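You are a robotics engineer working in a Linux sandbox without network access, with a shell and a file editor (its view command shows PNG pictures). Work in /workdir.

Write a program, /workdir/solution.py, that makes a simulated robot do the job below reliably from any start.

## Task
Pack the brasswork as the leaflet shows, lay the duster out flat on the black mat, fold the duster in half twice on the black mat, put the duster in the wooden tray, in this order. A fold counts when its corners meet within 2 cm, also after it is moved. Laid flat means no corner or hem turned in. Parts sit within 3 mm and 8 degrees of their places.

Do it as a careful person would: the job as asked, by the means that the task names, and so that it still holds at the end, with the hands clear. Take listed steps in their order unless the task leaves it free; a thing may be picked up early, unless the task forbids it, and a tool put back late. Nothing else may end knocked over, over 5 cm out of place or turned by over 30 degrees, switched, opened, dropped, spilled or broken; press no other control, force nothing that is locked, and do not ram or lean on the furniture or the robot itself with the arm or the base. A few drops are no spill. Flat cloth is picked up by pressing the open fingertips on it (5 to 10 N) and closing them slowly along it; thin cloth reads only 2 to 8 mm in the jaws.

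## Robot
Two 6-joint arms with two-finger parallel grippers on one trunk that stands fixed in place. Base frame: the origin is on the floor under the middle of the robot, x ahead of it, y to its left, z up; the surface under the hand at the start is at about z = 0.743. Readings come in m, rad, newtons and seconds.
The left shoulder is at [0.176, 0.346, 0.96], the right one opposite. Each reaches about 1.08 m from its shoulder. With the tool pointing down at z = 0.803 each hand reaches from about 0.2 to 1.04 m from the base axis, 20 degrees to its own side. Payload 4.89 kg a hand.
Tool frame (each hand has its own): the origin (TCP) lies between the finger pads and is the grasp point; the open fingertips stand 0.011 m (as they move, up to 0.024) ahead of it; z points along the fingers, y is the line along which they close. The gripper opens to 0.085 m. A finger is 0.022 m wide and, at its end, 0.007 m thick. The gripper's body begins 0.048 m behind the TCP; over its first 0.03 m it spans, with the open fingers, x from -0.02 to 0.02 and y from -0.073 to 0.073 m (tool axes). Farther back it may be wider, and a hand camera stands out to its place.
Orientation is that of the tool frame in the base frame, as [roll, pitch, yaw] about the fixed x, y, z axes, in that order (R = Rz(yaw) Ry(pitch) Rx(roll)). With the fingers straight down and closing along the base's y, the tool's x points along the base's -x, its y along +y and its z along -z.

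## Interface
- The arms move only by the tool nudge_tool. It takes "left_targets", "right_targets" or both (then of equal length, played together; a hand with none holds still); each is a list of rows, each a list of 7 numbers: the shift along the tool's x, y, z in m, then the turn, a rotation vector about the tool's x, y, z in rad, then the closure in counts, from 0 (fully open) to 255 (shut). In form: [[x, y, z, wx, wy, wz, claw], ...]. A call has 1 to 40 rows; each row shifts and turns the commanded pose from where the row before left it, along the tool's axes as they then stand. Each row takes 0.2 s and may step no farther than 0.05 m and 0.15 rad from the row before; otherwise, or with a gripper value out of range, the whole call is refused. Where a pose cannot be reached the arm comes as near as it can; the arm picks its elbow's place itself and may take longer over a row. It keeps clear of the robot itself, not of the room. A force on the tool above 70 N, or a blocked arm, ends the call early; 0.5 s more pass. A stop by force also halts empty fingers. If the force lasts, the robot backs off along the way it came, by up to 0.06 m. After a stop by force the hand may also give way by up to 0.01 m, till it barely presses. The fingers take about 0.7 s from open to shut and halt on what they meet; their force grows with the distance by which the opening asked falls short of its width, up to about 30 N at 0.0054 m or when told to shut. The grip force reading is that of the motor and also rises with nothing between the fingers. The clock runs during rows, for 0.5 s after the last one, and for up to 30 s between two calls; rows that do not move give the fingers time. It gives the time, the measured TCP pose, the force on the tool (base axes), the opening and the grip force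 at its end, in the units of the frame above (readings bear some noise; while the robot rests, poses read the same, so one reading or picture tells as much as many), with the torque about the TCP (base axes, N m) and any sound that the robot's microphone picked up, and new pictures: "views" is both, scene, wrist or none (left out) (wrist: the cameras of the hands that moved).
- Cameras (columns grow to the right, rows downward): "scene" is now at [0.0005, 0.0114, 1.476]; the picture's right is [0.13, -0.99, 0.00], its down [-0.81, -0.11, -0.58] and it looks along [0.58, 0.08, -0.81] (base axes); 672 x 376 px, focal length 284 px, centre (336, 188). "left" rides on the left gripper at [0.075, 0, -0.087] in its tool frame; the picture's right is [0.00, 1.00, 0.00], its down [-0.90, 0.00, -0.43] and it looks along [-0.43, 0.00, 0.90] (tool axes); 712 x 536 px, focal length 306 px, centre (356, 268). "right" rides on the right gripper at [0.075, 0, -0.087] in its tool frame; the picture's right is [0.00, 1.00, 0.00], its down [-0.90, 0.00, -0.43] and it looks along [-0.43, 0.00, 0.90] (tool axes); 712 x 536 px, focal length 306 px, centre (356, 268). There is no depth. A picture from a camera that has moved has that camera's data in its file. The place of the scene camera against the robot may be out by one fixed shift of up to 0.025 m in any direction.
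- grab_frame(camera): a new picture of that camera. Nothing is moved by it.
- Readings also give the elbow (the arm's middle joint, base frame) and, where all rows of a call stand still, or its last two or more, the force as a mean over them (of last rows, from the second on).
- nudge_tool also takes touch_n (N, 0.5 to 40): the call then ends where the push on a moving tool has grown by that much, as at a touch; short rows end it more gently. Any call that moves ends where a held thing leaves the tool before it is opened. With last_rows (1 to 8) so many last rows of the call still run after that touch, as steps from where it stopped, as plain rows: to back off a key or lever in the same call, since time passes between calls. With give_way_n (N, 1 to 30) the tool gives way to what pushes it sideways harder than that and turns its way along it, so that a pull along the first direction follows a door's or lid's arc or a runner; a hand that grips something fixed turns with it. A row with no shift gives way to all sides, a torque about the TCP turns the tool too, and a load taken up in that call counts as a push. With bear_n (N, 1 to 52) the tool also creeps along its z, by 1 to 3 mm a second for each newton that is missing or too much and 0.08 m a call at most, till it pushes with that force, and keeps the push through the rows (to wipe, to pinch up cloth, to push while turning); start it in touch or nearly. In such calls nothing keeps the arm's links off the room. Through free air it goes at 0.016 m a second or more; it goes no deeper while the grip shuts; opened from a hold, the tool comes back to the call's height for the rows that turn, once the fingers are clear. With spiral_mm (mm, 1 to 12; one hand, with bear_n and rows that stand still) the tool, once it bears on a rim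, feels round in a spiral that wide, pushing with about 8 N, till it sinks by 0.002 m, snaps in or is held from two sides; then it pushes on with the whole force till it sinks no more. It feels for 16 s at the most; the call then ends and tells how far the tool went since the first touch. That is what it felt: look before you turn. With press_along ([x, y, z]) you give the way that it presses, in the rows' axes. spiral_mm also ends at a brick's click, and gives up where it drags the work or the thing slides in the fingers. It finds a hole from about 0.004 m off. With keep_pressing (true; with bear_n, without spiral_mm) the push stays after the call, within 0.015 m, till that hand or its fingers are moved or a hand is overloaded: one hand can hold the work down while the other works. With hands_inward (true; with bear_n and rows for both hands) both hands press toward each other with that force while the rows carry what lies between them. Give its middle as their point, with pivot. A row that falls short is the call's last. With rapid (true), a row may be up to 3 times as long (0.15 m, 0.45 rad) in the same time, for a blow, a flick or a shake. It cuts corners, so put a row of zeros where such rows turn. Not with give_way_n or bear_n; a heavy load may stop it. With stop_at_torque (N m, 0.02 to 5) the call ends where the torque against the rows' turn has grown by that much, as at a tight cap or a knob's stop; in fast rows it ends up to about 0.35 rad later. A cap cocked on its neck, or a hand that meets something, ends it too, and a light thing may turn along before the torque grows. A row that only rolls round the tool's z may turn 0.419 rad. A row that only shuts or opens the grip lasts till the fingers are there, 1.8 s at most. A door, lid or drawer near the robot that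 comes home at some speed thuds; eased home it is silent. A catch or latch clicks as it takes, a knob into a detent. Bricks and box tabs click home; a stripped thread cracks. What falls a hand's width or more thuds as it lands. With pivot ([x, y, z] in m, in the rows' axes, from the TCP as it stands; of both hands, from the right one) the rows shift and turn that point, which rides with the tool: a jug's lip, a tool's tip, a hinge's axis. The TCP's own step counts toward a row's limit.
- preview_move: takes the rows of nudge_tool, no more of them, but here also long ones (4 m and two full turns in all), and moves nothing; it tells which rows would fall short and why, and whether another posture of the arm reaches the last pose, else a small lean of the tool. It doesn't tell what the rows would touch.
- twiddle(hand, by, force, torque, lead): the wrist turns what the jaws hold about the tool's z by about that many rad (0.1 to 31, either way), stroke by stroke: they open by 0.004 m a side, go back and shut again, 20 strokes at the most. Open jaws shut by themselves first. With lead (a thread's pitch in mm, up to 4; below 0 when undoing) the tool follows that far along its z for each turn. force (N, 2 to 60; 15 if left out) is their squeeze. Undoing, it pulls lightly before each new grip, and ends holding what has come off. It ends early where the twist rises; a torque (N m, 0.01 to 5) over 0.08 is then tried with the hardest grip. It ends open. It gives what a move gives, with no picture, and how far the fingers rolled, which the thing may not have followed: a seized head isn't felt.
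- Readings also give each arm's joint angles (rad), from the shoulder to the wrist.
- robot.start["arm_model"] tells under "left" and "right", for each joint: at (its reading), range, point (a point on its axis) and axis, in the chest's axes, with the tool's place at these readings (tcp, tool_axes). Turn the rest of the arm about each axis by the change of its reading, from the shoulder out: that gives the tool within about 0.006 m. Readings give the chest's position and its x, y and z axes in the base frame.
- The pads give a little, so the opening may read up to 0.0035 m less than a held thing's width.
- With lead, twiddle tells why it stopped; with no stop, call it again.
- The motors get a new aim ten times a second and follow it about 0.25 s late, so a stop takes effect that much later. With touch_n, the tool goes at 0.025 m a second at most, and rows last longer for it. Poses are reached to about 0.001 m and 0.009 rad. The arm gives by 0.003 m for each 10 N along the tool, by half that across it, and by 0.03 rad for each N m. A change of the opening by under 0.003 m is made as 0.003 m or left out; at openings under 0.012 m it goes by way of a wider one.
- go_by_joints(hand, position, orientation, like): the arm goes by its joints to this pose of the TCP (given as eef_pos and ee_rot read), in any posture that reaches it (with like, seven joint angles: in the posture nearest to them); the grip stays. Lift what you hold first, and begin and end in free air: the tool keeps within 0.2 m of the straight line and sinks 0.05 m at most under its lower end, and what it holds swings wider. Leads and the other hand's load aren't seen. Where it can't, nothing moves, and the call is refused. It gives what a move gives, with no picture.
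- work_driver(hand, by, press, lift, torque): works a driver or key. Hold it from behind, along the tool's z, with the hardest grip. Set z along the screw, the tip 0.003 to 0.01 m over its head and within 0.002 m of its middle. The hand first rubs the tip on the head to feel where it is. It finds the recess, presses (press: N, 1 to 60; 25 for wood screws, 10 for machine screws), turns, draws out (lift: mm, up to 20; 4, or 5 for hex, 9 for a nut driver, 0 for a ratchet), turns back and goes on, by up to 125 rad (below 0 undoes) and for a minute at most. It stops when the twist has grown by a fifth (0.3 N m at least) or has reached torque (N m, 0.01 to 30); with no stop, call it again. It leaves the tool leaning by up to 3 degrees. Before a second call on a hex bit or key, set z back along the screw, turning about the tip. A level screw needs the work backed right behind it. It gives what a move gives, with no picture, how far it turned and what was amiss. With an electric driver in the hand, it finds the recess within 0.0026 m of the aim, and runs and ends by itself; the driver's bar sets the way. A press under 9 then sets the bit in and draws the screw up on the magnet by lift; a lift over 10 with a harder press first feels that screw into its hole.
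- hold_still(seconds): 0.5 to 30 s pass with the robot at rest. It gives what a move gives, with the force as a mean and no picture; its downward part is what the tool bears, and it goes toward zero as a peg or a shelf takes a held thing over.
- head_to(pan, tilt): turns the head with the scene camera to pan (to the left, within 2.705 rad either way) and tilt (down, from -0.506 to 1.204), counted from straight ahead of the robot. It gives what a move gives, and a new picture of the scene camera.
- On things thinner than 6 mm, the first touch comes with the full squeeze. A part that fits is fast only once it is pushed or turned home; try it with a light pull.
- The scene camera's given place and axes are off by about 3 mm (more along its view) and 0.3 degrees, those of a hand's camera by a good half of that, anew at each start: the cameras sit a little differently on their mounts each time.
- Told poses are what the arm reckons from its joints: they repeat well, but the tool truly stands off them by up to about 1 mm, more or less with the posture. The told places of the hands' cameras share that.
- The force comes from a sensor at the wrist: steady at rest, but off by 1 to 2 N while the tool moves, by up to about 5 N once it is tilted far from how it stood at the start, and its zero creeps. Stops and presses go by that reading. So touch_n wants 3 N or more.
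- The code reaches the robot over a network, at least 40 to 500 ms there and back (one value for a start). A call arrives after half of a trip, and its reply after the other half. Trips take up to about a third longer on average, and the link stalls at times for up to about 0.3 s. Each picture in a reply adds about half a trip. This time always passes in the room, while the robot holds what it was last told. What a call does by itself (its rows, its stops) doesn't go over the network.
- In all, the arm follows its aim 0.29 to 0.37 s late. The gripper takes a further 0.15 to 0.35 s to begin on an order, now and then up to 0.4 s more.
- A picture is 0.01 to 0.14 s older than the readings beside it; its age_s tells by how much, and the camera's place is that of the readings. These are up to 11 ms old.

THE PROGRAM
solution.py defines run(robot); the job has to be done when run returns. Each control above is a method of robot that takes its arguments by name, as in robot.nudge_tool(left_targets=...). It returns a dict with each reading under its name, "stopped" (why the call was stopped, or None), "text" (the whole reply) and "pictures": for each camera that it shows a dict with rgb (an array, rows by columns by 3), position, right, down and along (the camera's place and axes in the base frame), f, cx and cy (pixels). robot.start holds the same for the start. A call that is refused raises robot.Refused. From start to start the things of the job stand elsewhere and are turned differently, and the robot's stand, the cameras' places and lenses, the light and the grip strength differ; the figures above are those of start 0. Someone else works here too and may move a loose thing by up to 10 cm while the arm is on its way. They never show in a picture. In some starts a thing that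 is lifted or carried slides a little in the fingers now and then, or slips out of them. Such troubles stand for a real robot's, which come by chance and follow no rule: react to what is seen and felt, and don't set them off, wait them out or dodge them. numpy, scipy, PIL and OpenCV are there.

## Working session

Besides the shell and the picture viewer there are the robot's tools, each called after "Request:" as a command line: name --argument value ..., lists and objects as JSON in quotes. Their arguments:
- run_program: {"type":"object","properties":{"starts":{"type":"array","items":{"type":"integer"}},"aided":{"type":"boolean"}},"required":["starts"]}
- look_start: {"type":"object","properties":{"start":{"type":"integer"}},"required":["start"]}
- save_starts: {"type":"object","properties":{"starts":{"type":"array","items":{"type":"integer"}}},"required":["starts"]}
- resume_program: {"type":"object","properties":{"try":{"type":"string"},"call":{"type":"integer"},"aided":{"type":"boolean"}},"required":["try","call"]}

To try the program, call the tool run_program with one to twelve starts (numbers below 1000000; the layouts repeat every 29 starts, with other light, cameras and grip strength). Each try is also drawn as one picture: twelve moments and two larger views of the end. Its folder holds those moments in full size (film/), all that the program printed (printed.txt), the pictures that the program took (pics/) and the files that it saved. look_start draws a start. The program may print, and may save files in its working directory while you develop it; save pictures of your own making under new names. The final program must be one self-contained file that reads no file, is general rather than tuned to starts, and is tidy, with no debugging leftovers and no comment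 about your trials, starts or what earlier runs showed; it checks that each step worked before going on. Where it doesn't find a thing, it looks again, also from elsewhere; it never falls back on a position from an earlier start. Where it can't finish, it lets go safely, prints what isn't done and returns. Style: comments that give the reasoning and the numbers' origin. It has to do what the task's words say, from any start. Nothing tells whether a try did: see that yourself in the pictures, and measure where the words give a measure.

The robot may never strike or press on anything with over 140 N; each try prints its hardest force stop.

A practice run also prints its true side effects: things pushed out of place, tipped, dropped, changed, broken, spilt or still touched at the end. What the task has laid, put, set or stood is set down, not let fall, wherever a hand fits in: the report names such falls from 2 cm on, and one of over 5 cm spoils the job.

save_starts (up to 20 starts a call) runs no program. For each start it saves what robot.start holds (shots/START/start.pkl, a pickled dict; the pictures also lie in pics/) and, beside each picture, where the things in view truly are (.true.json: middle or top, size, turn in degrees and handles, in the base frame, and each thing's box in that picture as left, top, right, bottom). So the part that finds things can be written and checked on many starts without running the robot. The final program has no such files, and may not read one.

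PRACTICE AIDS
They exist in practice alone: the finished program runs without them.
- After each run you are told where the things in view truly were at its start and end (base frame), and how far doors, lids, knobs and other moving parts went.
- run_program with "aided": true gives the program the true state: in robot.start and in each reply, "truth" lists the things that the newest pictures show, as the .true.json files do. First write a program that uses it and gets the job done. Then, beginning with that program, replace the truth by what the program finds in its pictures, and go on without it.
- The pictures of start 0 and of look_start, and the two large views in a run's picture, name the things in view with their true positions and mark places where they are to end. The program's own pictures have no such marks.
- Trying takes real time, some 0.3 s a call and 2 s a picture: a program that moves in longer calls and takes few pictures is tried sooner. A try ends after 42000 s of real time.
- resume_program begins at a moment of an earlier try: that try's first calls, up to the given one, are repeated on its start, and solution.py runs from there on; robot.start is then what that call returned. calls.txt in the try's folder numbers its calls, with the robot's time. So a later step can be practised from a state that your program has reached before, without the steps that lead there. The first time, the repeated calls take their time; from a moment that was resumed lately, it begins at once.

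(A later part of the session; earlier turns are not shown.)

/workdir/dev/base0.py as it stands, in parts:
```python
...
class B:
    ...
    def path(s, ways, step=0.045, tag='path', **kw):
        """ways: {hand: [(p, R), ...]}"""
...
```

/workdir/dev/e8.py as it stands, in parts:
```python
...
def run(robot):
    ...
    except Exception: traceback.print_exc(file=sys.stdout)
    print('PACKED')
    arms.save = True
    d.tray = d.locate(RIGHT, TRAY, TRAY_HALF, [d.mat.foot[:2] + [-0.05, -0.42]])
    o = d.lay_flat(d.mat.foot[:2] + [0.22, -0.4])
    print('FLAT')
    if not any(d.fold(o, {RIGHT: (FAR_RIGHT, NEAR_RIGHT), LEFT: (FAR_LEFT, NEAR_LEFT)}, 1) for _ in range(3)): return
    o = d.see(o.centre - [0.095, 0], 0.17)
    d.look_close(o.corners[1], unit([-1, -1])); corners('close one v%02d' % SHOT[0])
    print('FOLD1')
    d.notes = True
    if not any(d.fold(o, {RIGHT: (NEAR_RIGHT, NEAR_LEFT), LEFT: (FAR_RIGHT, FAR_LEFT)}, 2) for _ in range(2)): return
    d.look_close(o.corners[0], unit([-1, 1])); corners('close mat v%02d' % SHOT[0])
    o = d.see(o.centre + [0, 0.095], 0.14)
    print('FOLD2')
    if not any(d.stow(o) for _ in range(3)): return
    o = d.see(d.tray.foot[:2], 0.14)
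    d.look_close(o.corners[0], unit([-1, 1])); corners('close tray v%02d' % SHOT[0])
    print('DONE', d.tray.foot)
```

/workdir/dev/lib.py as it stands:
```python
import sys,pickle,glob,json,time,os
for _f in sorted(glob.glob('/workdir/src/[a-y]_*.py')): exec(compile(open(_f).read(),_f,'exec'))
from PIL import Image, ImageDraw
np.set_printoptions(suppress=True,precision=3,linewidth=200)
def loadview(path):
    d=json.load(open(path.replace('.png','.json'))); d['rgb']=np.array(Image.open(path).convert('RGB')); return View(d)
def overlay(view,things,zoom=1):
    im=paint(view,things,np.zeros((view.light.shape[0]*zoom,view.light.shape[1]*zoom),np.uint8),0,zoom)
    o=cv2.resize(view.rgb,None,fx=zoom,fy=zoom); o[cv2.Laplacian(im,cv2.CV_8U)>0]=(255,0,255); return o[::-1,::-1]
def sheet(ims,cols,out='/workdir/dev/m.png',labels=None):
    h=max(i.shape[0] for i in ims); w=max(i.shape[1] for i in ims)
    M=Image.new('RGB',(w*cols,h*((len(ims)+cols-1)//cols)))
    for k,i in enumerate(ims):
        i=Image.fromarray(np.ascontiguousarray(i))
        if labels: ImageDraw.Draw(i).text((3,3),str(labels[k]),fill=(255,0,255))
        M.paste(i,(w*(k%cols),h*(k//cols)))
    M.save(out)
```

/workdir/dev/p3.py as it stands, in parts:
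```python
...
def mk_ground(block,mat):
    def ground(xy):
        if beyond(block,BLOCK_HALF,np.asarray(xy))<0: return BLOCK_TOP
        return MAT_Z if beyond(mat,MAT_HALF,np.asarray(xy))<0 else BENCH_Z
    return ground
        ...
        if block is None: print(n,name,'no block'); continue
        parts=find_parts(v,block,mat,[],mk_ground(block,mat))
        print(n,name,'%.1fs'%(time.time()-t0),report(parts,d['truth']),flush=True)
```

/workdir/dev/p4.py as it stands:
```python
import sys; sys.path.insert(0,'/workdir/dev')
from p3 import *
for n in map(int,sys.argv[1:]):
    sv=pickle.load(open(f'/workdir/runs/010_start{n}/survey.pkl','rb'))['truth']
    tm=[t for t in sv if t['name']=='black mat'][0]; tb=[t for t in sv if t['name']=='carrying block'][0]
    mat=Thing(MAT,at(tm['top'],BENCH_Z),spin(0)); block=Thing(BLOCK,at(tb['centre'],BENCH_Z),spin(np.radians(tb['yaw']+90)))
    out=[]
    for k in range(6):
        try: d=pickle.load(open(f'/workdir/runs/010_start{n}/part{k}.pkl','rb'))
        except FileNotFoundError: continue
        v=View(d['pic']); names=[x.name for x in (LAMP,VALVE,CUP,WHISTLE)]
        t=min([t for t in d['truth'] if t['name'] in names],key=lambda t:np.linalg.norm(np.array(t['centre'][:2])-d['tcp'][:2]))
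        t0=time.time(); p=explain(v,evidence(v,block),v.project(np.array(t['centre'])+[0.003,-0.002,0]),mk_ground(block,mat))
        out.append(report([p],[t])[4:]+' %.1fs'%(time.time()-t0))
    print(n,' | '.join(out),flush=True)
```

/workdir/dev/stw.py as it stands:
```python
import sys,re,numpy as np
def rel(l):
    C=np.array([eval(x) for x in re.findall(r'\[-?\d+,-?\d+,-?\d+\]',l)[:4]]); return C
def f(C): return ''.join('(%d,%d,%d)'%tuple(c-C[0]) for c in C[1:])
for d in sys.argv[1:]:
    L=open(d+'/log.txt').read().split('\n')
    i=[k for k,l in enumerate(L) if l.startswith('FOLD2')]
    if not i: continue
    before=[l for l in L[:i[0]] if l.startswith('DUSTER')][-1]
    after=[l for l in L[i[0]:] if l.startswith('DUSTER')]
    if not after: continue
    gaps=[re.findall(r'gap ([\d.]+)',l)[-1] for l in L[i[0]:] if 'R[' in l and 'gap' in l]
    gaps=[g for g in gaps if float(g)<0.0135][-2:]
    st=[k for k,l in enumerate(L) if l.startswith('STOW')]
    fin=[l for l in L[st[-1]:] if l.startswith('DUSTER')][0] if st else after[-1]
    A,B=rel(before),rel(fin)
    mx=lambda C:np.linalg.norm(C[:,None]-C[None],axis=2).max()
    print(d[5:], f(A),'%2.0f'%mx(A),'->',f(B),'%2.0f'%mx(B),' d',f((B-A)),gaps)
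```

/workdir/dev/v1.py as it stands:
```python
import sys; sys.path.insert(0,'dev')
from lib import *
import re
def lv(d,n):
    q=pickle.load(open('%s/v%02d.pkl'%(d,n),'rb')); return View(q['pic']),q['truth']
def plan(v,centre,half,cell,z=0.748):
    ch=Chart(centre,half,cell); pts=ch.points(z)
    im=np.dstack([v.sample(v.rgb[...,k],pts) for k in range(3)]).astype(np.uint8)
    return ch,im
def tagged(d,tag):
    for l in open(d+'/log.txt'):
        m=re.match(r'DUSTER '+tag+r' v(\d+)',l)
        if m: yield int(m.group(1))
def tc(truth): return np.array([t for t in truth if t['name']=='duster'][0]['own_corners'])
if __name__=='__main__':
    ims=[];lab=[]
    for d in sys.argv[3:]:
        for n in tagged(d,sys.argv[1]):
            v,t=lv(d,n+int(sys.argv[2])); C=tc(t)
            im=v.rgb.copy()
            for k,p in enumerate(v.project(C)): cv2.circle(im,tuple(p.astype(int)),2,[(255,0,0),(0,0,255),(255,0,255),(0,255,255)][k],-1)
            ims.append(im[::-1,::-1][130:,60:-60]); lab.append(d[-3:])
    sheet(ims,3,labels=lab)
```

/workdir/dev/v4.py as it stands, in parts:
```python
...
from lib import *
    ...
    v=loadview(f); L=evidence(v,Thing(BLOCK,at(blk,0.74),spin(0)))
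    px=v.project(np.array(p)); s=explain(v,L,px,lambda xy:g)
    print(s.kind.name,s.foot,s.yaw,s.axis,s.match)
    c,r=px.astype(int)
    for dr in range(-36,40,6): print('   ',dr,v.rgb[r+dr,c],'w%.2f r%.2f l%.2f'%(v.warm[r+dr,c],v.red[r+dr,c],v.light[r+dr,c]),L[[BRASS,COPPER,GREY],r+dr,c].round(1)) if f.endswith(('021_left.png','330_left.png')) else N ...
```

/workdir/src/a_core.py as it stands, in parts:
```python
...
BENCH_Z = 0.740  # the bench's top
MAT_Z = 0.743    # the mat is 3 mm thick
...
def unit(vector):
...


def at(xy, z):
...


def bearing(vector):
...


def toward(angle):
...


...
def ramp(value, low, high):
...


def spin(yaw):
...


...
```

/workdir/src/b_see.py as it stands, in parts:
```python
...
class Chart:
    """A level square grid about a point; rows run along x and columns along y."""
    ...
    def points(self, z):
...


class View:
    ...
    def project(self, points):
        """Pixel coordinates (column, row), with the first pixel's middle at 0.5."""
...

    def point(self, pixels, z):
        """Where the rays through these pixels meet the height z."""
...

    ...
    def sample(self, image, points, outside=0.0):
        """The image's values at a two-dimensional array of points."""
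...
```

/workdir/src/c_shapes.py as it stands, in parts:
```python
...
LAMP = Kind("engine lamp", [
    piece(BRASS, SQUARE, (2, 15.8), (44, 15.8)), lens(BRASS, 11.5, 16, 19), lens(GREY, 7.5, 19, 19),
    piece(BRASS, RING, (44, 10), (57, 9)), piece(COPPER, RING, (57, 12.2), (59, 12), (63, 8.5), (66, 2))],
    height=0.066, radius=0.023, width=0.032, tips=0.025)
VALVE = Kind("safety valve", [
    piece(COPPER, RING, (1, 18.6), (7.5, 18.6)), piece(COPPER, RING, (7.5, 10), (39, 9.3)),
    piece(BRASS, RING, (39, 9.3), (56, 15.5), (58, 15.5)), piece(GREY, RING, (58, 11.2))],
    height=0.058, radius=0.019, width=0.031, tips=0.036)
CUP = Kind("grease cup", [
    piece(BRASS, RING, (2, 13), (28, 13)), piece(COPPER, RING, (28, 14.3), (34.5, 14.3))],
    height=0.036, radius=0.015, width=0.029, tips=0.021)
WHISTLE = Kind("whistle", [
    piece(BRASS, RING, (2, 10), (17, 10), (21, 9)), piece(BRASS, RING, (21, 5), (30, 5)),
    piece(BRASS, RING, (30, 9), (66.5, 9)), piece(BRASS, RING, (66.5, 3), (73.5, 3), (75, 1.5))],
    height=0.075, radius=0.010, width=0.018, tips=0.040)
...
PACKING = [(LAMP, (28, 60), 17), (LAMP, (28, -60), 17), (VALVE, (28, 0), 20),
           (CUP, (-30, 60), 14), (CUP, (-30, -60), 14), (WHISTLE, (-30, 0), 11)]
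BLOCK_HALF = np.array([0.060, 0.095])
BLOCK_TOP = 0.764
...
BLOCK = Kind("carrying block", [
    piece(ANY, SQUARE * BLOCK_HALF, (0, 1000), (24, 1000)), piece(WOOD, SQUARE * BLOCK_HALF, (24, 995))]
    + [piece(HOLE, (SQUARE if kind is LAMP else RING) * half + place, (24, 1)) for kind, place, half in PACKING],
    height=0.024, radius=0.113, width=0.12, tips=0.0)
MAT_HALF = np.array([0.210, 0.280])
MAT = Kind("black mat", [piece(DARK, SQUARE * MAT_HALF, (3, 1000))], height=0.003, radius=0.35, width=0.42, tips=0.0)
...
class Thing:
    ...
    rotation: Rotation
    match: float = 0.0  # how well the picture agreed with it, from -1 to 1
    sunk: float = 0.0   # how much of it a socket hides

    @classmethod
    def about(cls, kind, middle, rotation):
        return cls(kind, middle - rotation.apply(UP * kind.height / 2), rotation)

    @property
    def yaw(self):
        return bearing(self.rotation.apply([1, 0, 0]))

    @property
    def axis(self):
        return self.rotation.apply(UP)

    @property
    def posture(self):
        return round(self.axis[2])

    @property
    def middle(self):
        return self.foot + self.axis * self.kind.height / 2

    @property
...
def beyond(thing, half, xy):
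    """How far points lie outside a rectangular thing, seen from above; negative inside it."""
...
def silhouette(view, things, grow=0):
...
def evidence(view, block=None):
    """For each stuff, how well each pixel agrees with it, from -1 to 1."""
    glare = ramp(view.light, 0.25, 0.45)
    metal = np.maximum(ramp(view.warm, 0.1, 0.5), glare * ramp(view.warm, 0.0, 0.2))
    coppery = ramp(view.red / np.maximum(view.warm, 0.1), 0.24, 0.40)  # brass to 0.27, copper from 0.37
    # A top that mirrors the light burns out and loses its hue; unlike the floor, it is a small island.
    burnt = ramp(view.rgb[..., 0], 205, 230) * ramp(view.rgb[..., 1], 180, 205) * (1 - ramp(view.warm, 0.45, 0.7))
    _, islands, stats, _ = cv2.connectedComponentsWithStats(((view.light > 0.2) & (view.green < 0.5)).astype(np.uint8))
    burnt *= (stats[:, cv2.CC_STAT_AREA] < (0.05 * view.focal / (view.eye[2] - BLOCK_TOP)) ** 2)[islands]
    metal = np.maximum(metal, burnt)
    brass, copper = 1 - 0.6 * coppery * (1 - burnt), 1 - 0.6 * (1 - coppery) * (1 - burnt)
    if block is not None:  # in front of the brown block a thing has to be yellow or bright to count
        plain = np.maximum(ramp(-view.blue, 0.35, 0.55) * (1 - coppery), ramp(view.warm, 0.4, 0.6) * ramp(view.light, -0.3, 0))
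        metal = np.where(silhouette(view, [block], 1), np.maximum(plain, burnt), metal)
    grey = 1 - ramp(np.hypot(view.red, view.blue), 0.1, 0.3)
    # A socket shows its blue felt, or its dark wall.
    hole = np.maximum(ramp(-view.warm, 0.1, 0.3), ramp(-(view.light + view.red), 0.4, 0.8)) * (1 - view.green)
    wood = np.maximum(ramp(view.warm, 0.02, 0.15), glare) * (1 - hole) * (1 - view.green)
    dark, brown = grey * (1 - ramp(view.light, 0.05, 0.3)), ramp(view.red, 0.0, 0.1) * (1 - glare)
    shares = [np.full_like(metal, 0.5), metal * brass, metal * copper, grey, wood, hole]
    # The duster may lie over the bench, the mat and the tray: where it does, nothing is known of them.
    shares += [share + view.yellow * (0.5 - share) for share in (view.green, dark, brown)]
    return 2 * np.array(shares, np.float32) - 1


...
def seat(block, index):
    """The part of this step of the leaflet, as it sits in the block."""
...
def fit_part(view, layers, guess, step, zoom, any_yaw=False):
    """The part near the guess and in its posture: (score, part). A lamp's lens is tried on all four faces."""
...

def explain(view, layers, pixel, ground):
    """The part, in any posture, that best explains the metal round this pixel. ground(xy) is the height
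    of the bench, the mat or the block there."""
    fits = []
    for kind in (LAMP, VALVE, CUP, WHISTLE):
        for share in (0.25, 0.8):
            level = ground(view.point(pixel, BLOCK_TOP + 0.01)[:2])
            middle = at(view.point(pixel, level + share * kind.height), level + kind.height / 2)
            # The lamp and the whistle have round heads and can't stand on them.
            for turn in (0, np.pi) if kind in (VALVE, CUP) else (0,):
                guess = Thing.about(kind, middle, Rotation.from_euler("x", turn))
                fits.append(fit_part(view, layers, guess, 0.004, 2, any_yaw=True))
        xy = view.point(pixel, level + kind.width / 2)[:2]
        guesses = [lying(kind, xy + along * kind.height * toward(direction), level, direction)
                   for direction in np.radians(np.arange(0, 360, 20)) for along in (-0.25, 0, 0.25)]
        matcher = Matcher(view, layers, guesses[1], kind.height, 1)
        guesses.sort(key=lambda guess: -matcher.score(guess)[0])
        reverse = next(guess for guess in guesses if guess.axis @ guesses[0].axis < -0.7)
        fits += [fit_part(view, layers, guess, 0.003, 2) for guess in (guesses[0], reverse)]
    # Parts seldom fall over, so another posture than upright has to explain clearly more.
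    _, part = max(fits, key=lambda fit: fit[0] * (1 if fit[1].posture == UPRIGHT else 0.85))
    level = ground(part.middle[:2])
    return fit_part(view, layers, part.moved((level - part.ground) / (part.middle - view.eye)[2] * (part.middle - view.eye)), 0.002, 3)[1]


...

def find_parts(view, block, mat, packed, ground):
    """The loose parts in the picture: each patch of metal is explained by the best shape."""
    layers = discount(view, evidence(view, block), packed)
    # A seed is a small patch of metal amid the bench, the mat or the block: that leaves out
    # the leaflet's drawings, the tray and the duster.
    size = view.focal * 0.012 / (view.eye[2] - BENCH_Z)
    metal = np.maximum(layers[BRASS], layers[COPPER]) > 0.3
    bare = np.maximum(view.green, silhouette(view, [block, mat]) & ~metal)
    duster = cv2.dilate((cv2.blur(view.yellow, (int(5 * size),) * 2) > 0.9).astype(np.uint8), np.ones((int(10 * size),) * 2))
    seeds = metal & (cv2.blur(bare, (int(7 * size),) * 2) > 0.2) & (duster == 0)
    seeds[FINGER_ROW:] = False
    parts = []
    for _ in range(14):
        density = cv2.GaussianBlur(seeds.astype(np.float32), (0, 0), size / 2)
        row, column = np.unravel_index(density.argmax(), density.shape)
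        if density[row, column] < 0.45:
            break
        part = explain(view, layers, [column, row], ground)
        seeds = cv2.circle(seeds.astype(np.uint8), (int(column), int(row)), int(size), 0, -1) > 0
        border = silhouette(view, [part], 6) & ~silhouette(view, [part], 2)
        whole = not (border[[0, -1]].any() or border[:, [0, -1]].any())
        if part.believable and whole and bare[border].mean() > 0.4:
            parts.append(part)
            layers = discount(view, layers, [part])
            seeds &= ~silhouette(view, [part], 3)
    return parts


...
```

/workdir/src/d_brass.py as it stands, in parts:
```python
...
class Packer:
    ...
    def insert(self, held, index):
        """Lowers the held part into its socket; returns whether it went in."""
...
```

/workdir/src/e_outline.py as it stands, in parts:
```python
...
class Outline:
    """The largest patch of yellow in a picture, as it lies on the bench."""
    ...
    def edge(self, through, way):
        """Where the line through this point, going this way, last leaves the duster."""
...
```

```bash
cd /workdir; python - <<'EOF'
import re
p='src/c_shapes.py'; s=open(p).read()
s=s.replace("""    burnt *= (stats[:, cv2.CC_STAT_AREA] < (0.05 * view.focal / (view.eye[2] - BLOCK_TOP)) ** 2)[islands]
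""","""    burnt *= (stats[:, cv2.CC_STAT_AREA] < (0.05 * pixels_per_metre) ** 2)[islands]
    burnt *= 0.6 + 0.4 * ramp(view.warm, 0.0, 0.1)  # pure white is rather a lens
""")
s=s.replace("""    glare = ramp(view.light, 0.25, 0.45)
    metal =""","""    pixels_per_metre = view.focal / (view.eye[2] - BLOCK_TOP)
    glare = ramp(view.light, 0.25, 0.45)
    metal =""")
s=s.replace("""    shares = [np.full_like(metal, 0.5), metal * brass, metal * copper, grey, wood, hole]
""","""    # The lens and the valve's steel top, unlike the grey mat, have metal all round them.
    framed = cv2.morphologyEx(metal.astype(np.float32), cv2.MORPH_CLOSE, np.ones((int(0.032 * pixels_per_metre),) * 2))
    shares = [np.full_like(metal, 0.5), metal * brass, metal * copper, grey * ramp(framed, 0.2, 0.6), wood, hole]
""")
s=s.replace('''    @property
    def believable(self):
        """In front of the block, a part's dull sides count against it."""
        return self.match > (0.15 if self.ground > MAT_Z + 0.01 else 0.5)
''','''    @property
    def on_block(self):
        return self.ground + self.sunk > MAT_Z + 0.01

    @property
    def believable(self):
        """In front of the block, a part's dull sides count against it."""
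        return self.match > (0.15 if self.on_block else 0.5)
''')
s=s.replace('''def explain(view, layers, pixel, ground):
    """The part, in any posture, that best explains the metal round this pixel. ground(xy) is the height
    of the bench, the mat or the block there."""
    fits = []
    for kind in (LAMP, VALVE, CUP, WHISTLE):
''','''def explain(view, layers, pixel, block, mat):
    """The part, in any posture, that best explains the metal round this pixel."""
    def ground(xy):
        return BLOCK_TOP if beyond(block, BLOCK_HALF, xy) < 0 else MAT_Z if beyond(mat, MAT_HALF, xy) < 0 else BENCH_Z
    fits = []
    for kind in (LAMP, VALVE, CUP, WHISTLE):
        for index, (own, _, half) in enumerate(PACKING):  # it may stand in any socket that is wide enough
            guess = replace(seat(block, index), kind=kind)
            if (kind is own or kind.radius < half / 1000) and silhouette(view, [guess], 5)[tuple(np.clip(pixel[::-1], 0, np.array(view.light.shape) - 1).astype(int))]:
                fit = fit_part(view, layers, guess, 0.002, 2)
                fits += [fit] * bool(np.linalg.norm(fit[1].foot - guess.foot) < half / 1000 - kind.width / 2 + 0.004)
''')
s=s.replace('''    level = ground(part.middle[:2])
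    return fit_part''','''    level = part.ground if part.sunk else ground(part.middle[:2])
    return fit_part''')
s=s.replace("def find_parts(view, block, mat, packed, ground):","def find_parts(view, block, mat, packed):")
s=s.replace("part = explain(view, layers, [column, row], ground)","part = explain(view, layers, np.array([column, row]), block, mat)")
open(p,'w').write(s)
for p in ('dev/p3.py','dev/p4.py'):
    s=open(p).read().replace("[],mk_ground(block,mat))","[])").replace("mk_ground(block,mat))","block,mat)"); open(p,'w').write(s)
s=open('dev/v4.py').read().replace("lambda xy:g","Thing(BLOCK,at(blk,0.74),spin(0)),Thing(MAT,at(np.array(blk)-[.035,.395],0.74),spin(0))").replace("range(-36,40,6)","[]"); open('dev/v4.py','w').write(s)
EOF
python dev/v4.py; ls runs | grep 010_ | tr '\n' ' '; (python dev/p4.py 0 1 2 3 4 5 > /tmp/a.txt 2>&1 & python dev/p4.py 6 7 8 9 10 11 > /tmp/b.txt 2>&1; wait); cat /tmp/a.txt /tmp/b.txt | sed 's/ [0-9.]*s//g' | cut -c1-200
```

```text
engine lamp [0.515 0.621 0.74 ] 2.724641468774749 [0. 0. 1.] 0.9084225
engine lamp [0.517 0.621 0.74 ] 2.717888199849284 [0. 0. 1.] 0.9108201
grease cup [0.615 0.207 0.743] 0.0 [0. 0. 1.] 0.8294592
grease cup [0.616 0.207 0.743] 0.0 [0. 0. 1.] 0.85241824
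010_start30 010_start31 010_start32 010_start33 010_start34 010_start35 010_start36 010_start37 010_start38 010_start39 010_start40 010_start41 Traceback (most recent call last):
  File "/workdir/dev/p4.py", line 4, in <module>
   v=pickle.load(open(f'/workdir/runs/010_start{n}/survey.pkl','rb'))['truth']
                   ~~~~^^^^^^^^^^^^^^^^^^^^^^^^^^^^^^^^^^^^^^^^^^^^^^^
FileNotFoundError: [Errno 2] Nouch file or directory: '/workdir/runs/010_start0/survey.pkl'
Traceback (most recent call last):
  File "/workdir/dev/p4.py", line 4, in <module>
   v=pickle.load(open(f'/workdir/runs/010_start{n}/survey.pkl','rb'))['truth']
                   ~~~~^^^^^^^^^^^^^^^^^^^^^^^^^^^^^^^^^^^^^^^^^^^^^^^
FileNotFoundError: [Errno 2] Nouch file or directory: '/workdir/runs/010_start6/survey.pkl'
```

```bash
cd /workdir; cat > dev/v5.py <<'EOF'
import sys; sys.path.insert(0,'dev')
from v1 import *
ims=[];lab=[]
for d in sys.argv[2:]:
    for n in list(tagged(d,sys.argv[1]))[:1]:
        v,t=lv(d,n); C=tc(t)
        ch=Chart(C[0,:2]+[0.025,-0.025],0.05,0.0005); pts=ch.points(0.750)
        g=np.log(v.rgb[...,:2].astype(np.float32).mean(2)+8); g=cv2.GaussianBlur(g,(0,0),0.7)
        bh=cv2.morphologyEx(g,cv2.MORPH_BLACKHAT,cv2.getStructuringElement(cv2.MORPH_ELLIPSE,(7,7)))
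        a=np.dstack([v.sample(v.rgb[...,k],pts) for k in range(3)]).astype(np.uint8)
        b=np.dstack([np.clip(v.sample(bh,pts)*2500,0,255)]*3).astype(np.uint8)
        for im in (a,b):
            for k,c in enumerate(C): cv2.circle(im,tuple(ch.index(v.point(v.project(c),0.75))[::-1].astype(int)),2,[(255,0,0),(0,0,255),(255,0,255),(0,255,255)][k],-1)
        ims+= [a[::-1,::-1],b[::-1,::-1]]; lab+=[d[-3:],'']
sheet(ims,8,labels=lab)
EOF
python dev/v5.py 'close mat' runs/026_start{145,148,150,154,156,160,164,165,167,171,173} runs/025_start{121,127,129,130,137}
```

```text
(no output)
```

View /workdir/dev/m.png

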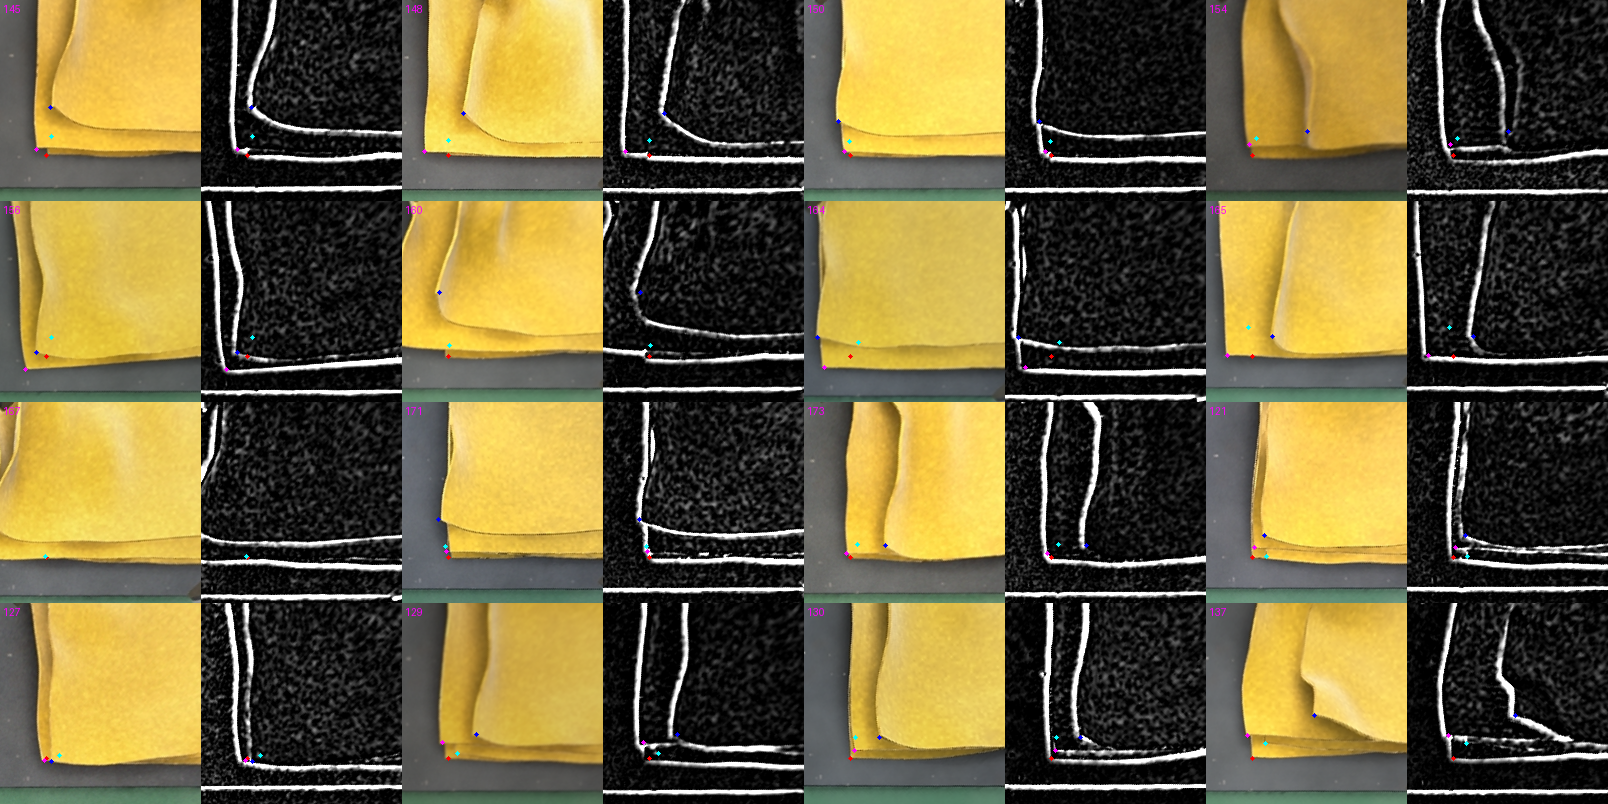

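```bash
cd /workdir; cat >> src/e_outline.py <<'EOF'


def layer_corners(view, near, outward, z):
    """In a close picture of a stack of corners: the tip of the top layer, and the tip of the whole stack.
    Each layer's edge throws a thin shadow. Seen from a hub inside the stack, the top layer's edge is the
    innermost unbroken dark line; it is traced over a fan of rays by dynamic programming."""
    light = cv2.GaussianBlur(np.log(view.rgb[..., :2].mean(2, dtype=np.float32) + 8), (0, 0), 0.7)
    shadow = cv2.morphologyEx(light, cv2.MORPH_BLACKHAT, cv2.getStructuringElement(cv2.MORPH_ELLIPSE, (7, 7)))
    rays = toward(bearing(outward) + np.linspace(-0.7, 0.7, 81)).T
    fan = near - 0.07 * outward + rays[:, None] * np.arange(0.01, 0.12, 0.0005)[:, None]
    points = np.dstack([fan, np.full(fan.shape[:2], z)])
    bare = view.sample(view.yellow, points) < 0.5
    lines = np.maximum(ramp(cv2.blur(view.sample(shadow, points), (1, 3)), 0.025, 0.07), bare)
    gains = lines - 1.5 * np.maximum.accumulate(np.pad(lines, ((0, 0), (5, 0)))[:, :-5], axis=1)
    jumps = 0.02 * np.subtract.outer(*[np.arange(fan.shape[1])] * 2) ** 2
    total, sources = gains[0], []
    for gain in gains[1:]:
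        sources.append((total - jumps).argmax(1))
        total = gain + (total - jumps).max(1)
    path = [total.argmax()]
    for source in sources[::-1]:
        path.insert(0, source[path[0]])
    edges = (fan[np.arange(len(rays)), steps] for steps in (path, bare.argmax(1)))
    return [edge[(edge @ outward).argmax()] for edge in edges]
EOF
cat > dev/v6.py <<'EOF'
import sys; sys.path.insert(0,'dev')
from v1 import *
E=[];ims=[];lab=[]
for d in sorted(glob.glob('runs/02[3-6]_*')):
    for tag,top,base,out,z in (('close mat',1,0,[-1,1],0.750),('close tray',1,0,[-1,1],0.752),('close c1',1,0,[-1,1],0.750),('close one',2,1,[-1,-1],0.747),('close c2',2,1,[-1,-1],0.747),('close c3',3,0,[-1,1],0.747)):
        for n in list(tagged(d,tag))[:2]:
            try: v,t=lv(d,n); C=tc(t)
            except Exception: continue
            out=unit(out); st=[0,1,2,3] if z>0.749 else [top,base]
            near=C[st][(C[st,:2]@out).argmax(),:2]
            if np.linalg.norm(C[top]-C[base])>0.05: continue
            a,b=layer_corners(v,near,out,z)
            e=(a-C[top,:2])*1000; E.append((tag,np.linalg.norm(e),*e,np.linalg.norm(b-near)*1000))
            if np.linalg.norm(e)>9:
                print(d[5:],tag,e.round(),(C[top]-C[base])*1000)
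                ch=Chart(near-0.03*out,0.055,0.0005); pts=ch.points(z); im=np.dstack([v.sample(v.rgb[...,k],pts) for k in range(3)]).astype(np.uint8)
                for c,col in ((C[top,:2],(0,0,255)),(a,(255,0,0)),(b,(0,255,0))): cv2.circle(im,tuple(ch.index(c)[::-1].astype(int)),2,col,-1)
                ims.append(im[::-1,::-1]); lab.append(d[-3:]+tag)
for tag in sorted({e[0] for e in E}):
    A=np.array([e[1:] for e in E if e[0]==tag]); print(tag,len(A),'median',np.median(A,0).round(1),'90%',np.percentile(A[:,[0,3]],90,axis=0).round(1))
sheet(ims[:24],8,labels=lab)
EOF
python dev/v6.py; (python dev/p4.py 30 31 32 33 > /tmp/a.txt 2>&1 & python dev/p4.py 34 35 36 37 > /tmp/b.txt 2>&1; wait); cat /tmp/a.txt /tmp/b.txt | sed 's/ [0-9.]*s//g' | cut -c1-200
```

```text
023_start70 close tray [33. 32.] [  2. -29.  11.]
023_start75 close tray [ -6. -21.] [  3. -20.  25.]
023_start76 close tray [32. -8.] [  0. -28.  16.]
023_start76 close tray [ 33. -15.] [ -2. -28.  16.]
023_start76 close c1 [20. -6.] [  9. -14.  19.]
023_start77 close tray [21. -5.] [-11. -41.   5.]
023_start81 close tray [ 39. -12.] [-13. -17.  10.]
024_start113 close mat [ -0. -11.] [ 6. -5. 14.]
024_start87 close mat [ 4. -9.] [ 11. -13.  20.]
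025_start120 close mat [ -2. -17.] [10.  4.  5.]
025_start126 close mat [-10. -10.] [ 7. -4. 15.]
025_start130 close mat [-5. -9.] [  6. -10.  11.]
025_start130 close tray [15. -2.] [ -2. -41.   6.]
025_start137 close mat [25. -0.] [ 13. -22.  18.]
025_start137 close tray [16. -7.] [-35. -33.   8.]
026_start148 close tray [ 3. -9.] [ 5. -8. 17.]
026_start154 close mat [-8. -8.] [  4. -18.  19.]
026_start154 close tray [ -8. -10.] [  4. -29.  19.]
026_start160 close tray [ -4. -10.] [25. 12. 19.]
026_start165 close mat [-7. -7.] [ 4. -4. 15.]
026_start165 close tray [-5. -9.] [ -7. -16.  16.]
026_start173 close tray [ 36. -15.] [ -4. -26.  13.]
close c1 17 median [ 2.2  1.2 -0.8  3. ] 90% [ 6.9 10.4]
close c2 14 median [ 2.2 -0.7 -1.6  1.8] 90% [3.8 2.5]
close c3 17 median [2.8 0.4 0.5 1.5] 90% [6.  2.2]
close mat 30 median [ 4.2 -0.4 -2.8  3. ] 90% [11.8  6.5]
close one 11 median [ 1.2 -0.7 -0.7  2. ] 90% [1.7 2.5]
close tray 39 median [ 4.7  0.7 -4.1  4. ] 90% [33.8  9.3]
30 l 2 m0.86 y-0 | v 1 m0.85 | l 1 m0.88 y-0 | c 1 m0.83 | w 1 m0.82 | c 1 m0.86
31 l 1 m0.86 y1 | v 0 m0.89 | l 2 m0.91 y-0 | c 1 m0.88 | w 1 m0.91 | c 1 m0.90
32 l 1 m0.89 y-0 | v 1 m0.81 | l 2 m0.82 y-0 | c 1 m0.87 | w 0 m0.96 | c 1 m0.90
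33 l 3 m0.91 y-0 | v 2 m0.80 | l 3 m0.87 y1 | c 3 m0.89 | w 2 m0.90 | c 2 m0.88
34 l 2 m0.89 y-0 | v 1 m0.92 | l 3 m0.90 y0 | c 1 m0.89 | w 1 m0.93 | c 1 m0.89
35 l 4 m0.90 y-0 | v 2 m0.88 | l 1 m0.88 y0 | c 3 m0.85 | w 3 m0.92 | c 2 m0.82
36 l 1 m0.86 y0 | v 2 m0.90 | l 3 m0.90 y0 | c 2 m0.90 | w 2 m0.90 | c 3 m0.88
37 l 1 m0.91 y0 | v 1 m0.90 | l 2 m0.92 y1 | c 1 m0.93 | w 1 m0.95 | c 1 m0.90
```

View /workdir/dev/m.png

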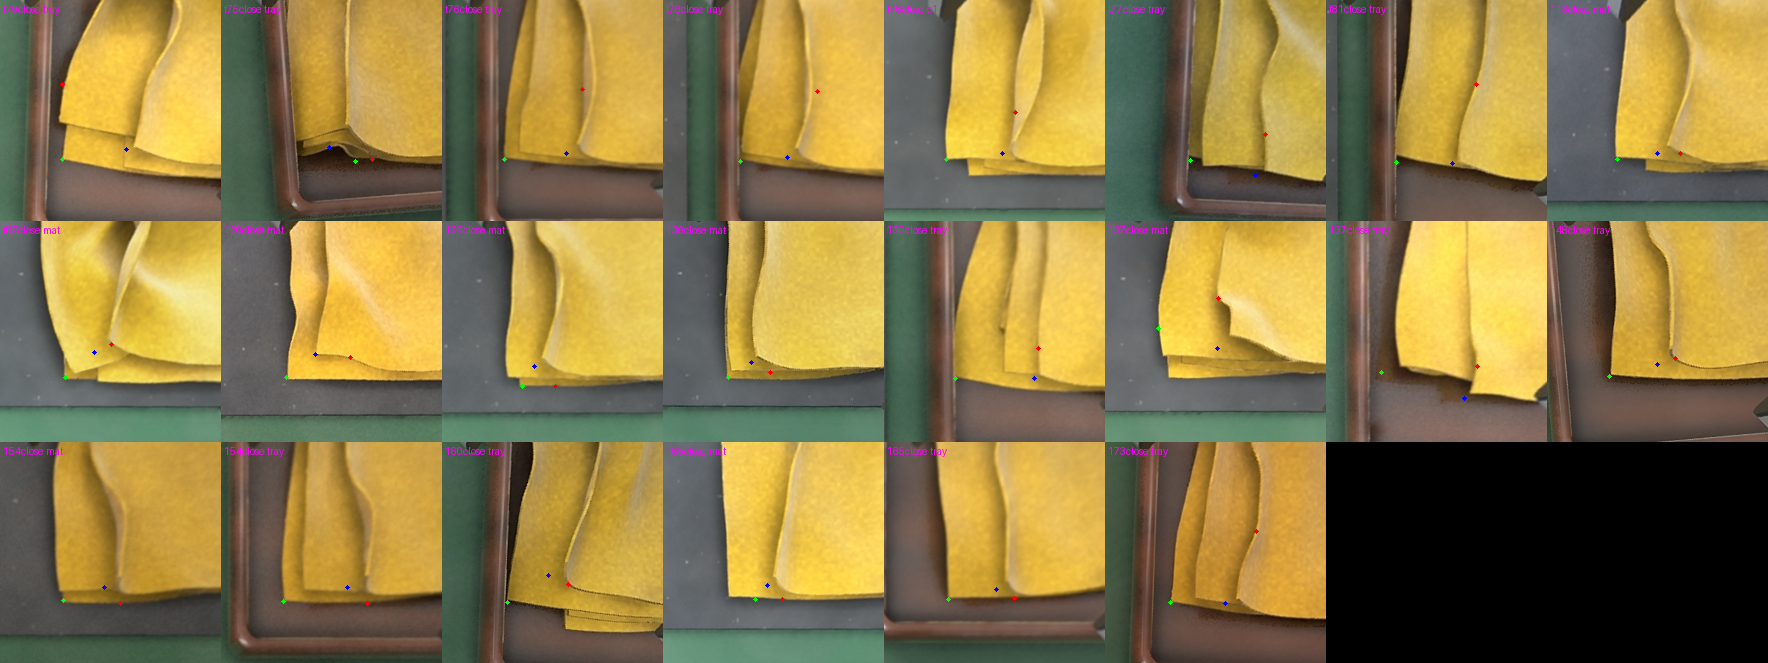

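```bash
cd /workdir; python - <<'EOF'
p='src/e_outline.py'; s=open(p).read()
s=s.replace("np.linspace(-0.7, 0.7, 81)).T","np.linspace(-0.5, 0.5, 81)).T").replace("near - 0.07 * outward + rays[:, None] * np.arange(0.01, 0.12, 0.0005)","near - 0.1 * outward + rays[:, None] * np.arange(0.035, 0.14, 0.0005)")
s=s.replace("""    bare = view.sample(view.yellow, points) < 0.5
""","""    bare = (view.sample(view.yellow, points) < 0.5) | (view.sample(view.light, points) < -0.6)
""").replace("bare.argmax(1)))","len(bare.T) - 1 - (~bare)[:, ::-1].argmax(1)))")
open(p,'w').write(s)
EOF
python dev/v6.py
```

```text
023_start70 close tray [32. 31.] [  2. -29.  11.]
023_start70 close tray [13. 21.] [  3. -21.  12.]
023_start75 close tray [ -6. -21.] [  3. -20.  25.]
023_start76 close tray [-7. -9.] [  0. -28.  16.]
023_start76 close tray [ -6. -11.] [ -2. -28.  16.]
023_start76 close c1 [ -5. -12.] [  9. -14.  19.]
023_start77 close tray [ 7. -6.] [-11. -41.   5.]
024_start87 close mat [ 44. -13.] [ 11. -13.  20.]
025_start120 close mat [ -1. -14.] [10.  4.  5.]
025_start126 close mat [-10. -11.] [ 7. -4. 15.]
025_start130 close mat [-5. -9.] [  6. -10.  11.]
025_start137 close mat [  1. -20.] [ 13. -22.  18.]
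026_start148 close tray [  2. -10.] [ 5. -8. 17.]
026_start154 close mat [-8. -7.] [  4. -18.  19.]
026_start154 close tray [ -8. -10.] [  4. -29.  19.]
026_start160 close tray [-3. -9.] [25. 12. 19.]
026_start165 close mat [-7. -7.] [ 4. -4. 15.]
026_start165 close tray [-5. -8.] [ -7. -16.  16.]
026_start173 close tray [51.  9.] [ -4. -26.  13.]
close c1 17 median [ 2.9  0.2 -1.   2.5] 90% [7.8 3.1]
close c2 14 median [ 2.2 -0.7 -1.6  1.4] 90% [3.8 2. ]
close c3 17 median [ 3.9 -0.6  1.4  1. ] 90% [7.4 1.7]
close mat 30 median [ 4.4  0.5 -3.2  2.5] 90% [14.5  3.5]
close one 11 median [ 1.1 -0.7 -0.9  1.5] 90% [ 1.7 14. ]
close tray 39 median [ 4.6  0.6 -2.9  3.3] 90% [14.8  6.8]
```

```bash
cd /workdir; python dev/stw.py runs/026_start{145,148,150,154,156,160,164,165,167,171,173} runs/024_start{110,111,113,78,87,88,90,93,94,96} 2>&1 | cut -c1-150; python dev/steps.py FOLD2 runs/026_start{145,148,150,154,156,160,164,165,167,171,173} | grep -v "^    start" | cut -c1-260
```

```text
026_start145 (19,2,11)(2,6,3)(9,-2,2) 22 -> (18,-8,11)(0,-2,3)(6,-10,2) 23  d (-1,-10,0)(-2,-8,0)(-3,-8,0) ['0.0062', '0.0062']
026_start148 (14,-1,16)(1,13,2)(7,1,2) 24 -> (5,-8,17)(0,13,3)(6,0,2) 26  d (-9,-7,1)(-1,0,1)(-1,-1,0) ['0.0060', '0.0060']
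026_start150 (14,9,8)(1,4,3)(7,1,1) 18 -> (2,-10,9)(-5,-3,4)(5,-1,2) 14  d (-12,-19,1)(-6,-7,1)(-2,-2,1) ['0.0112', '0.0112']
026_start154 (4,-18,19)(4,3,4)(8,-1,2) 26 -> (4,-29,19)(4,-8,5)(8,-10,2) 35  d (0,-11,0)(0,-11,1)(0,-9,0) ['0.0100', '0.0100']
026_start156 (-1,8,8)(-7,11,1)(9,-2,2) 21 -> (-2,-4,9)(-4,8,2)(12,-7,2) 22  d (-1,-12,1)(3,-3,1)(3,-5,0) ['0.0048', '0.0048']
026_start160 (21,12,21)(5,28,4)(5,0,2) 32 -> (25,12,19)(15,31,2)(7,0,2) 34  d (4,0,-2)(10,3,-2)(2,0,0) ['0.0096', '0.0096']
026_start164 (7,19,7)(-6,14,1)(7,-4,1) 24 -> (6,9,8)(-7,10,1)(4,-11,1) 24  d (-1,-10,1)(-1,-4,0)(-3,-7,0) ['0.0059', '0.0059']
026_start165 (4,-4,15)(-1,14,4)(14,3,2) 22 -> (-7,-16,16)(-10,6,1)(8,-2,2) 27  d (-11,-12,1)(-9,-8,-3)(-6,-5,0) ['0.0071', '0.0071']
026_start167 (13,32,12)(-1,29,0)(0,1,2) 37 -> (22,21,11)(11,34,0)(1,-6,2) 41  d (9,-11,-1)(12,5,0)(1,-7,0) ['0.0100', '0.0100']
026_start171 (16,8,8)(2,2,3)(5,2,1) 20 -> (15,6,8)(0,3,3)(3,1,1) 18  d (-1,-2,0)(-2,1,0)(-2,-1,0) ['0.0095', '0.0095']
026_start173 (1,-12,13)(1,3,3)(6,-3,2) 18 -> (-4,-26,13)(0,-10,5)(7,-12,2) 29  d (-5,-14,0)(-1,-13,2)(1,-9,0) ['0.0118', '0.0118']
Traceback (most recent call last):
  File "/workdir/dev/stw.py", line 15, in <module>
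    fin=[l for l in L[st[-1]:] if l.startswith('DUSTER')][0] if st else after[-1]
        ~~~~~~~~~~~~~~~~~~~~~~~~~~~~~~~~~~~~~~~~~~~~~~~~~^^^
IndexError: list index out of range
start145 layout 0 A 0 B 0
    rshut(16,4,11)(-1,8,3)(8,4,2) rlifted(15,-10,8)(-4,-4,3)(5,-10,2) rover(19,-6,9)(-1,-2,3)(6,-9,2) rtray(19,-8,11)(0,-3,3)(6,-10,2) close(18,-8,11)(0,-2,3)(6,-10,2)
start148 layout 3 A 1 B 0
    rshut(12,2,15)(0,17,1)(7,4,1) rlifted(8,-6,14)(0,12,3)(7,-1,2) rover(6,-8,17)(0,12,3)(7,-1,2) rtray(6,-8,17)(0,13,3)(7,-1,2) close(5,-8,17)(0,13,3)(6,0,2)
start150 layout 5 A 0 B 1
    rshut(11,9,8)(-1,8,3)(6,5,1) rlifted(8,-4,8)(-3,-2,3)(5,0,2) rover(2,-4,2)(-4,-1,3)(5,0,3) rtray(1,-10,9)(-6,-3,4)(4,-2,2) close(2,-10,9)(-5,-3,4)(5,-1,2)
start154 layout 9 A 1 B 1
    rshut(4,-17,19)(2,6,5)(8,1,2) rlifted(6,-28,18)(4,-6,6)(9,-8,2) rover(7,-27,39)(4,-1,22)(9,-2,20) rtray(4,-29,19)(4,-8,5)(8,-10,2) close(4,-29,19)(4,-8,5)(8,-10,2)
start156 layout 11 A 0 B 0
    rshut(-2,7,8)(-7,14,1)(9,1,1) rlifted(0,-2,4)(-3,9,1)(12,-6,2) rover(-2,-3,8)(-4,8,2)(12,-6,2) rtray(-2,-3,9)(-4,8,2)(13,-6,2) close(-2,-4,9)(-4,8,2)(12,-7,2)
start160 layout 15 A 1 B 0
    rshut(18,13,21)(3,30,2)(4,2,1) rlifted(20,10,20)(4,27,6)(5,0,2) rover(25,15,20)(12,27,13)(7,0,2) rtray(26,11,19)(15,31,2)(7,-1,2) close(25,12,19)(15,31,2)(7,0,2)
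start164 layout 19 A 0 B 1
    rshut(5,16,7)(-8,15,0)(5,-3,1) rlifted(7,7,8)(-7,8,1)(6,-11,1) rover(5,2,20)(-9,2,15)(4,-12,1) rtray(7,9,8)(-7,9,1)(4,-12,1) close(6,9,8)(-7,10,1)(4,-11,1)
start165 layout 20 A 1 B 1
    rshut(0,-6,15)(-4,14,2)(12,3,2) rlifted(-4,-15,15)(-9,6,2)(8,0,2) rover(-6,-14,10)(-11,0,12)(8,-2,2) rtray(-7,-16,16)(-10,6,1)(8,-2,2) close(-7,-16,16)(-10,6,1)(8,-2,2)
start167 layout 22 A 0 B 0
    rshut(11,31,9)(-3,30,0)(-1,2,2) rlifted(15,16,13)(2,25,0)(1,-5,2) rover(22,17,20)(11,18,24)(2,-6,2) rtray(22,20,11)(11,34,0)(1,-6,2) close(22,21,11)(11,34,0)(1,-6,2)
start171 layout 26 A 0 B 1
    rshut(14,5,8)(1,2,3)(5,2,1) rlifted(12,4,8)(-1,1,3)(3,1,1) rover(15,6,13)(0,3,4)(3,1,1) rtray(16,6,8)(0,3,3)(3,1,1) close(15,6,8)(0,3,3)(3,1,1)
start173 layout 28 A 1 B 1
    rshut(-1,-14,13)(0,3,4)(5,-1,2) rlifted(2,-23,13)(3,-6,5)(8,-9,2) rover(1,-20,42)(2,3,28)(9,2,23) rtray(-3,-26,13)(0,-10,5)(7,-12,2) close(-4,-26,13)(0,-10,5)(7,-12,2)
```

```bash
cd /workdir; python - <<'EOF'
import sys; sys.path.insert(0,'dev')
from v1 import *
ims=[]
for d in ['runs/026_start145','runs/026_start156','runs/026_start164','runs/026_start171']:
    n=list(tagged(d,'close one'))[0]-1; v,t=lv(d,n); C=tc(t); print(v.eye,C[:2].mean(0))
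    ch,im=plan(v,C[:2,:2].mean(0)+[0.095,0],0.23,0.0007,0.745); o=Outline(v)
    for c in o.corners: cv2.circle(im,tuple(ch.index(c)[::-1].astype(int)),3,(0,255,0),-1)
    for k,c in enumerate(C): cv2.circle(im,tuple(ch.index(c)[::-1].astype(int)),2,[(255,0,0),(0,0,255),(255,0,255),(0,255,255)][k],-1)
    ims.append(im[::-1,::-1][140:520])
sheet(ims,2)
EOF
```

```text
[0.304 0.051 1.084] [0.343 0.057 0.744]
[0.406 0.008 1.086] [0.445 0.007 0.744]
[0.403 0.003 1.088] [0.441 0.009 0.744]
[0.262 0.055 1.084] [0.297 0.05  0.745]
```

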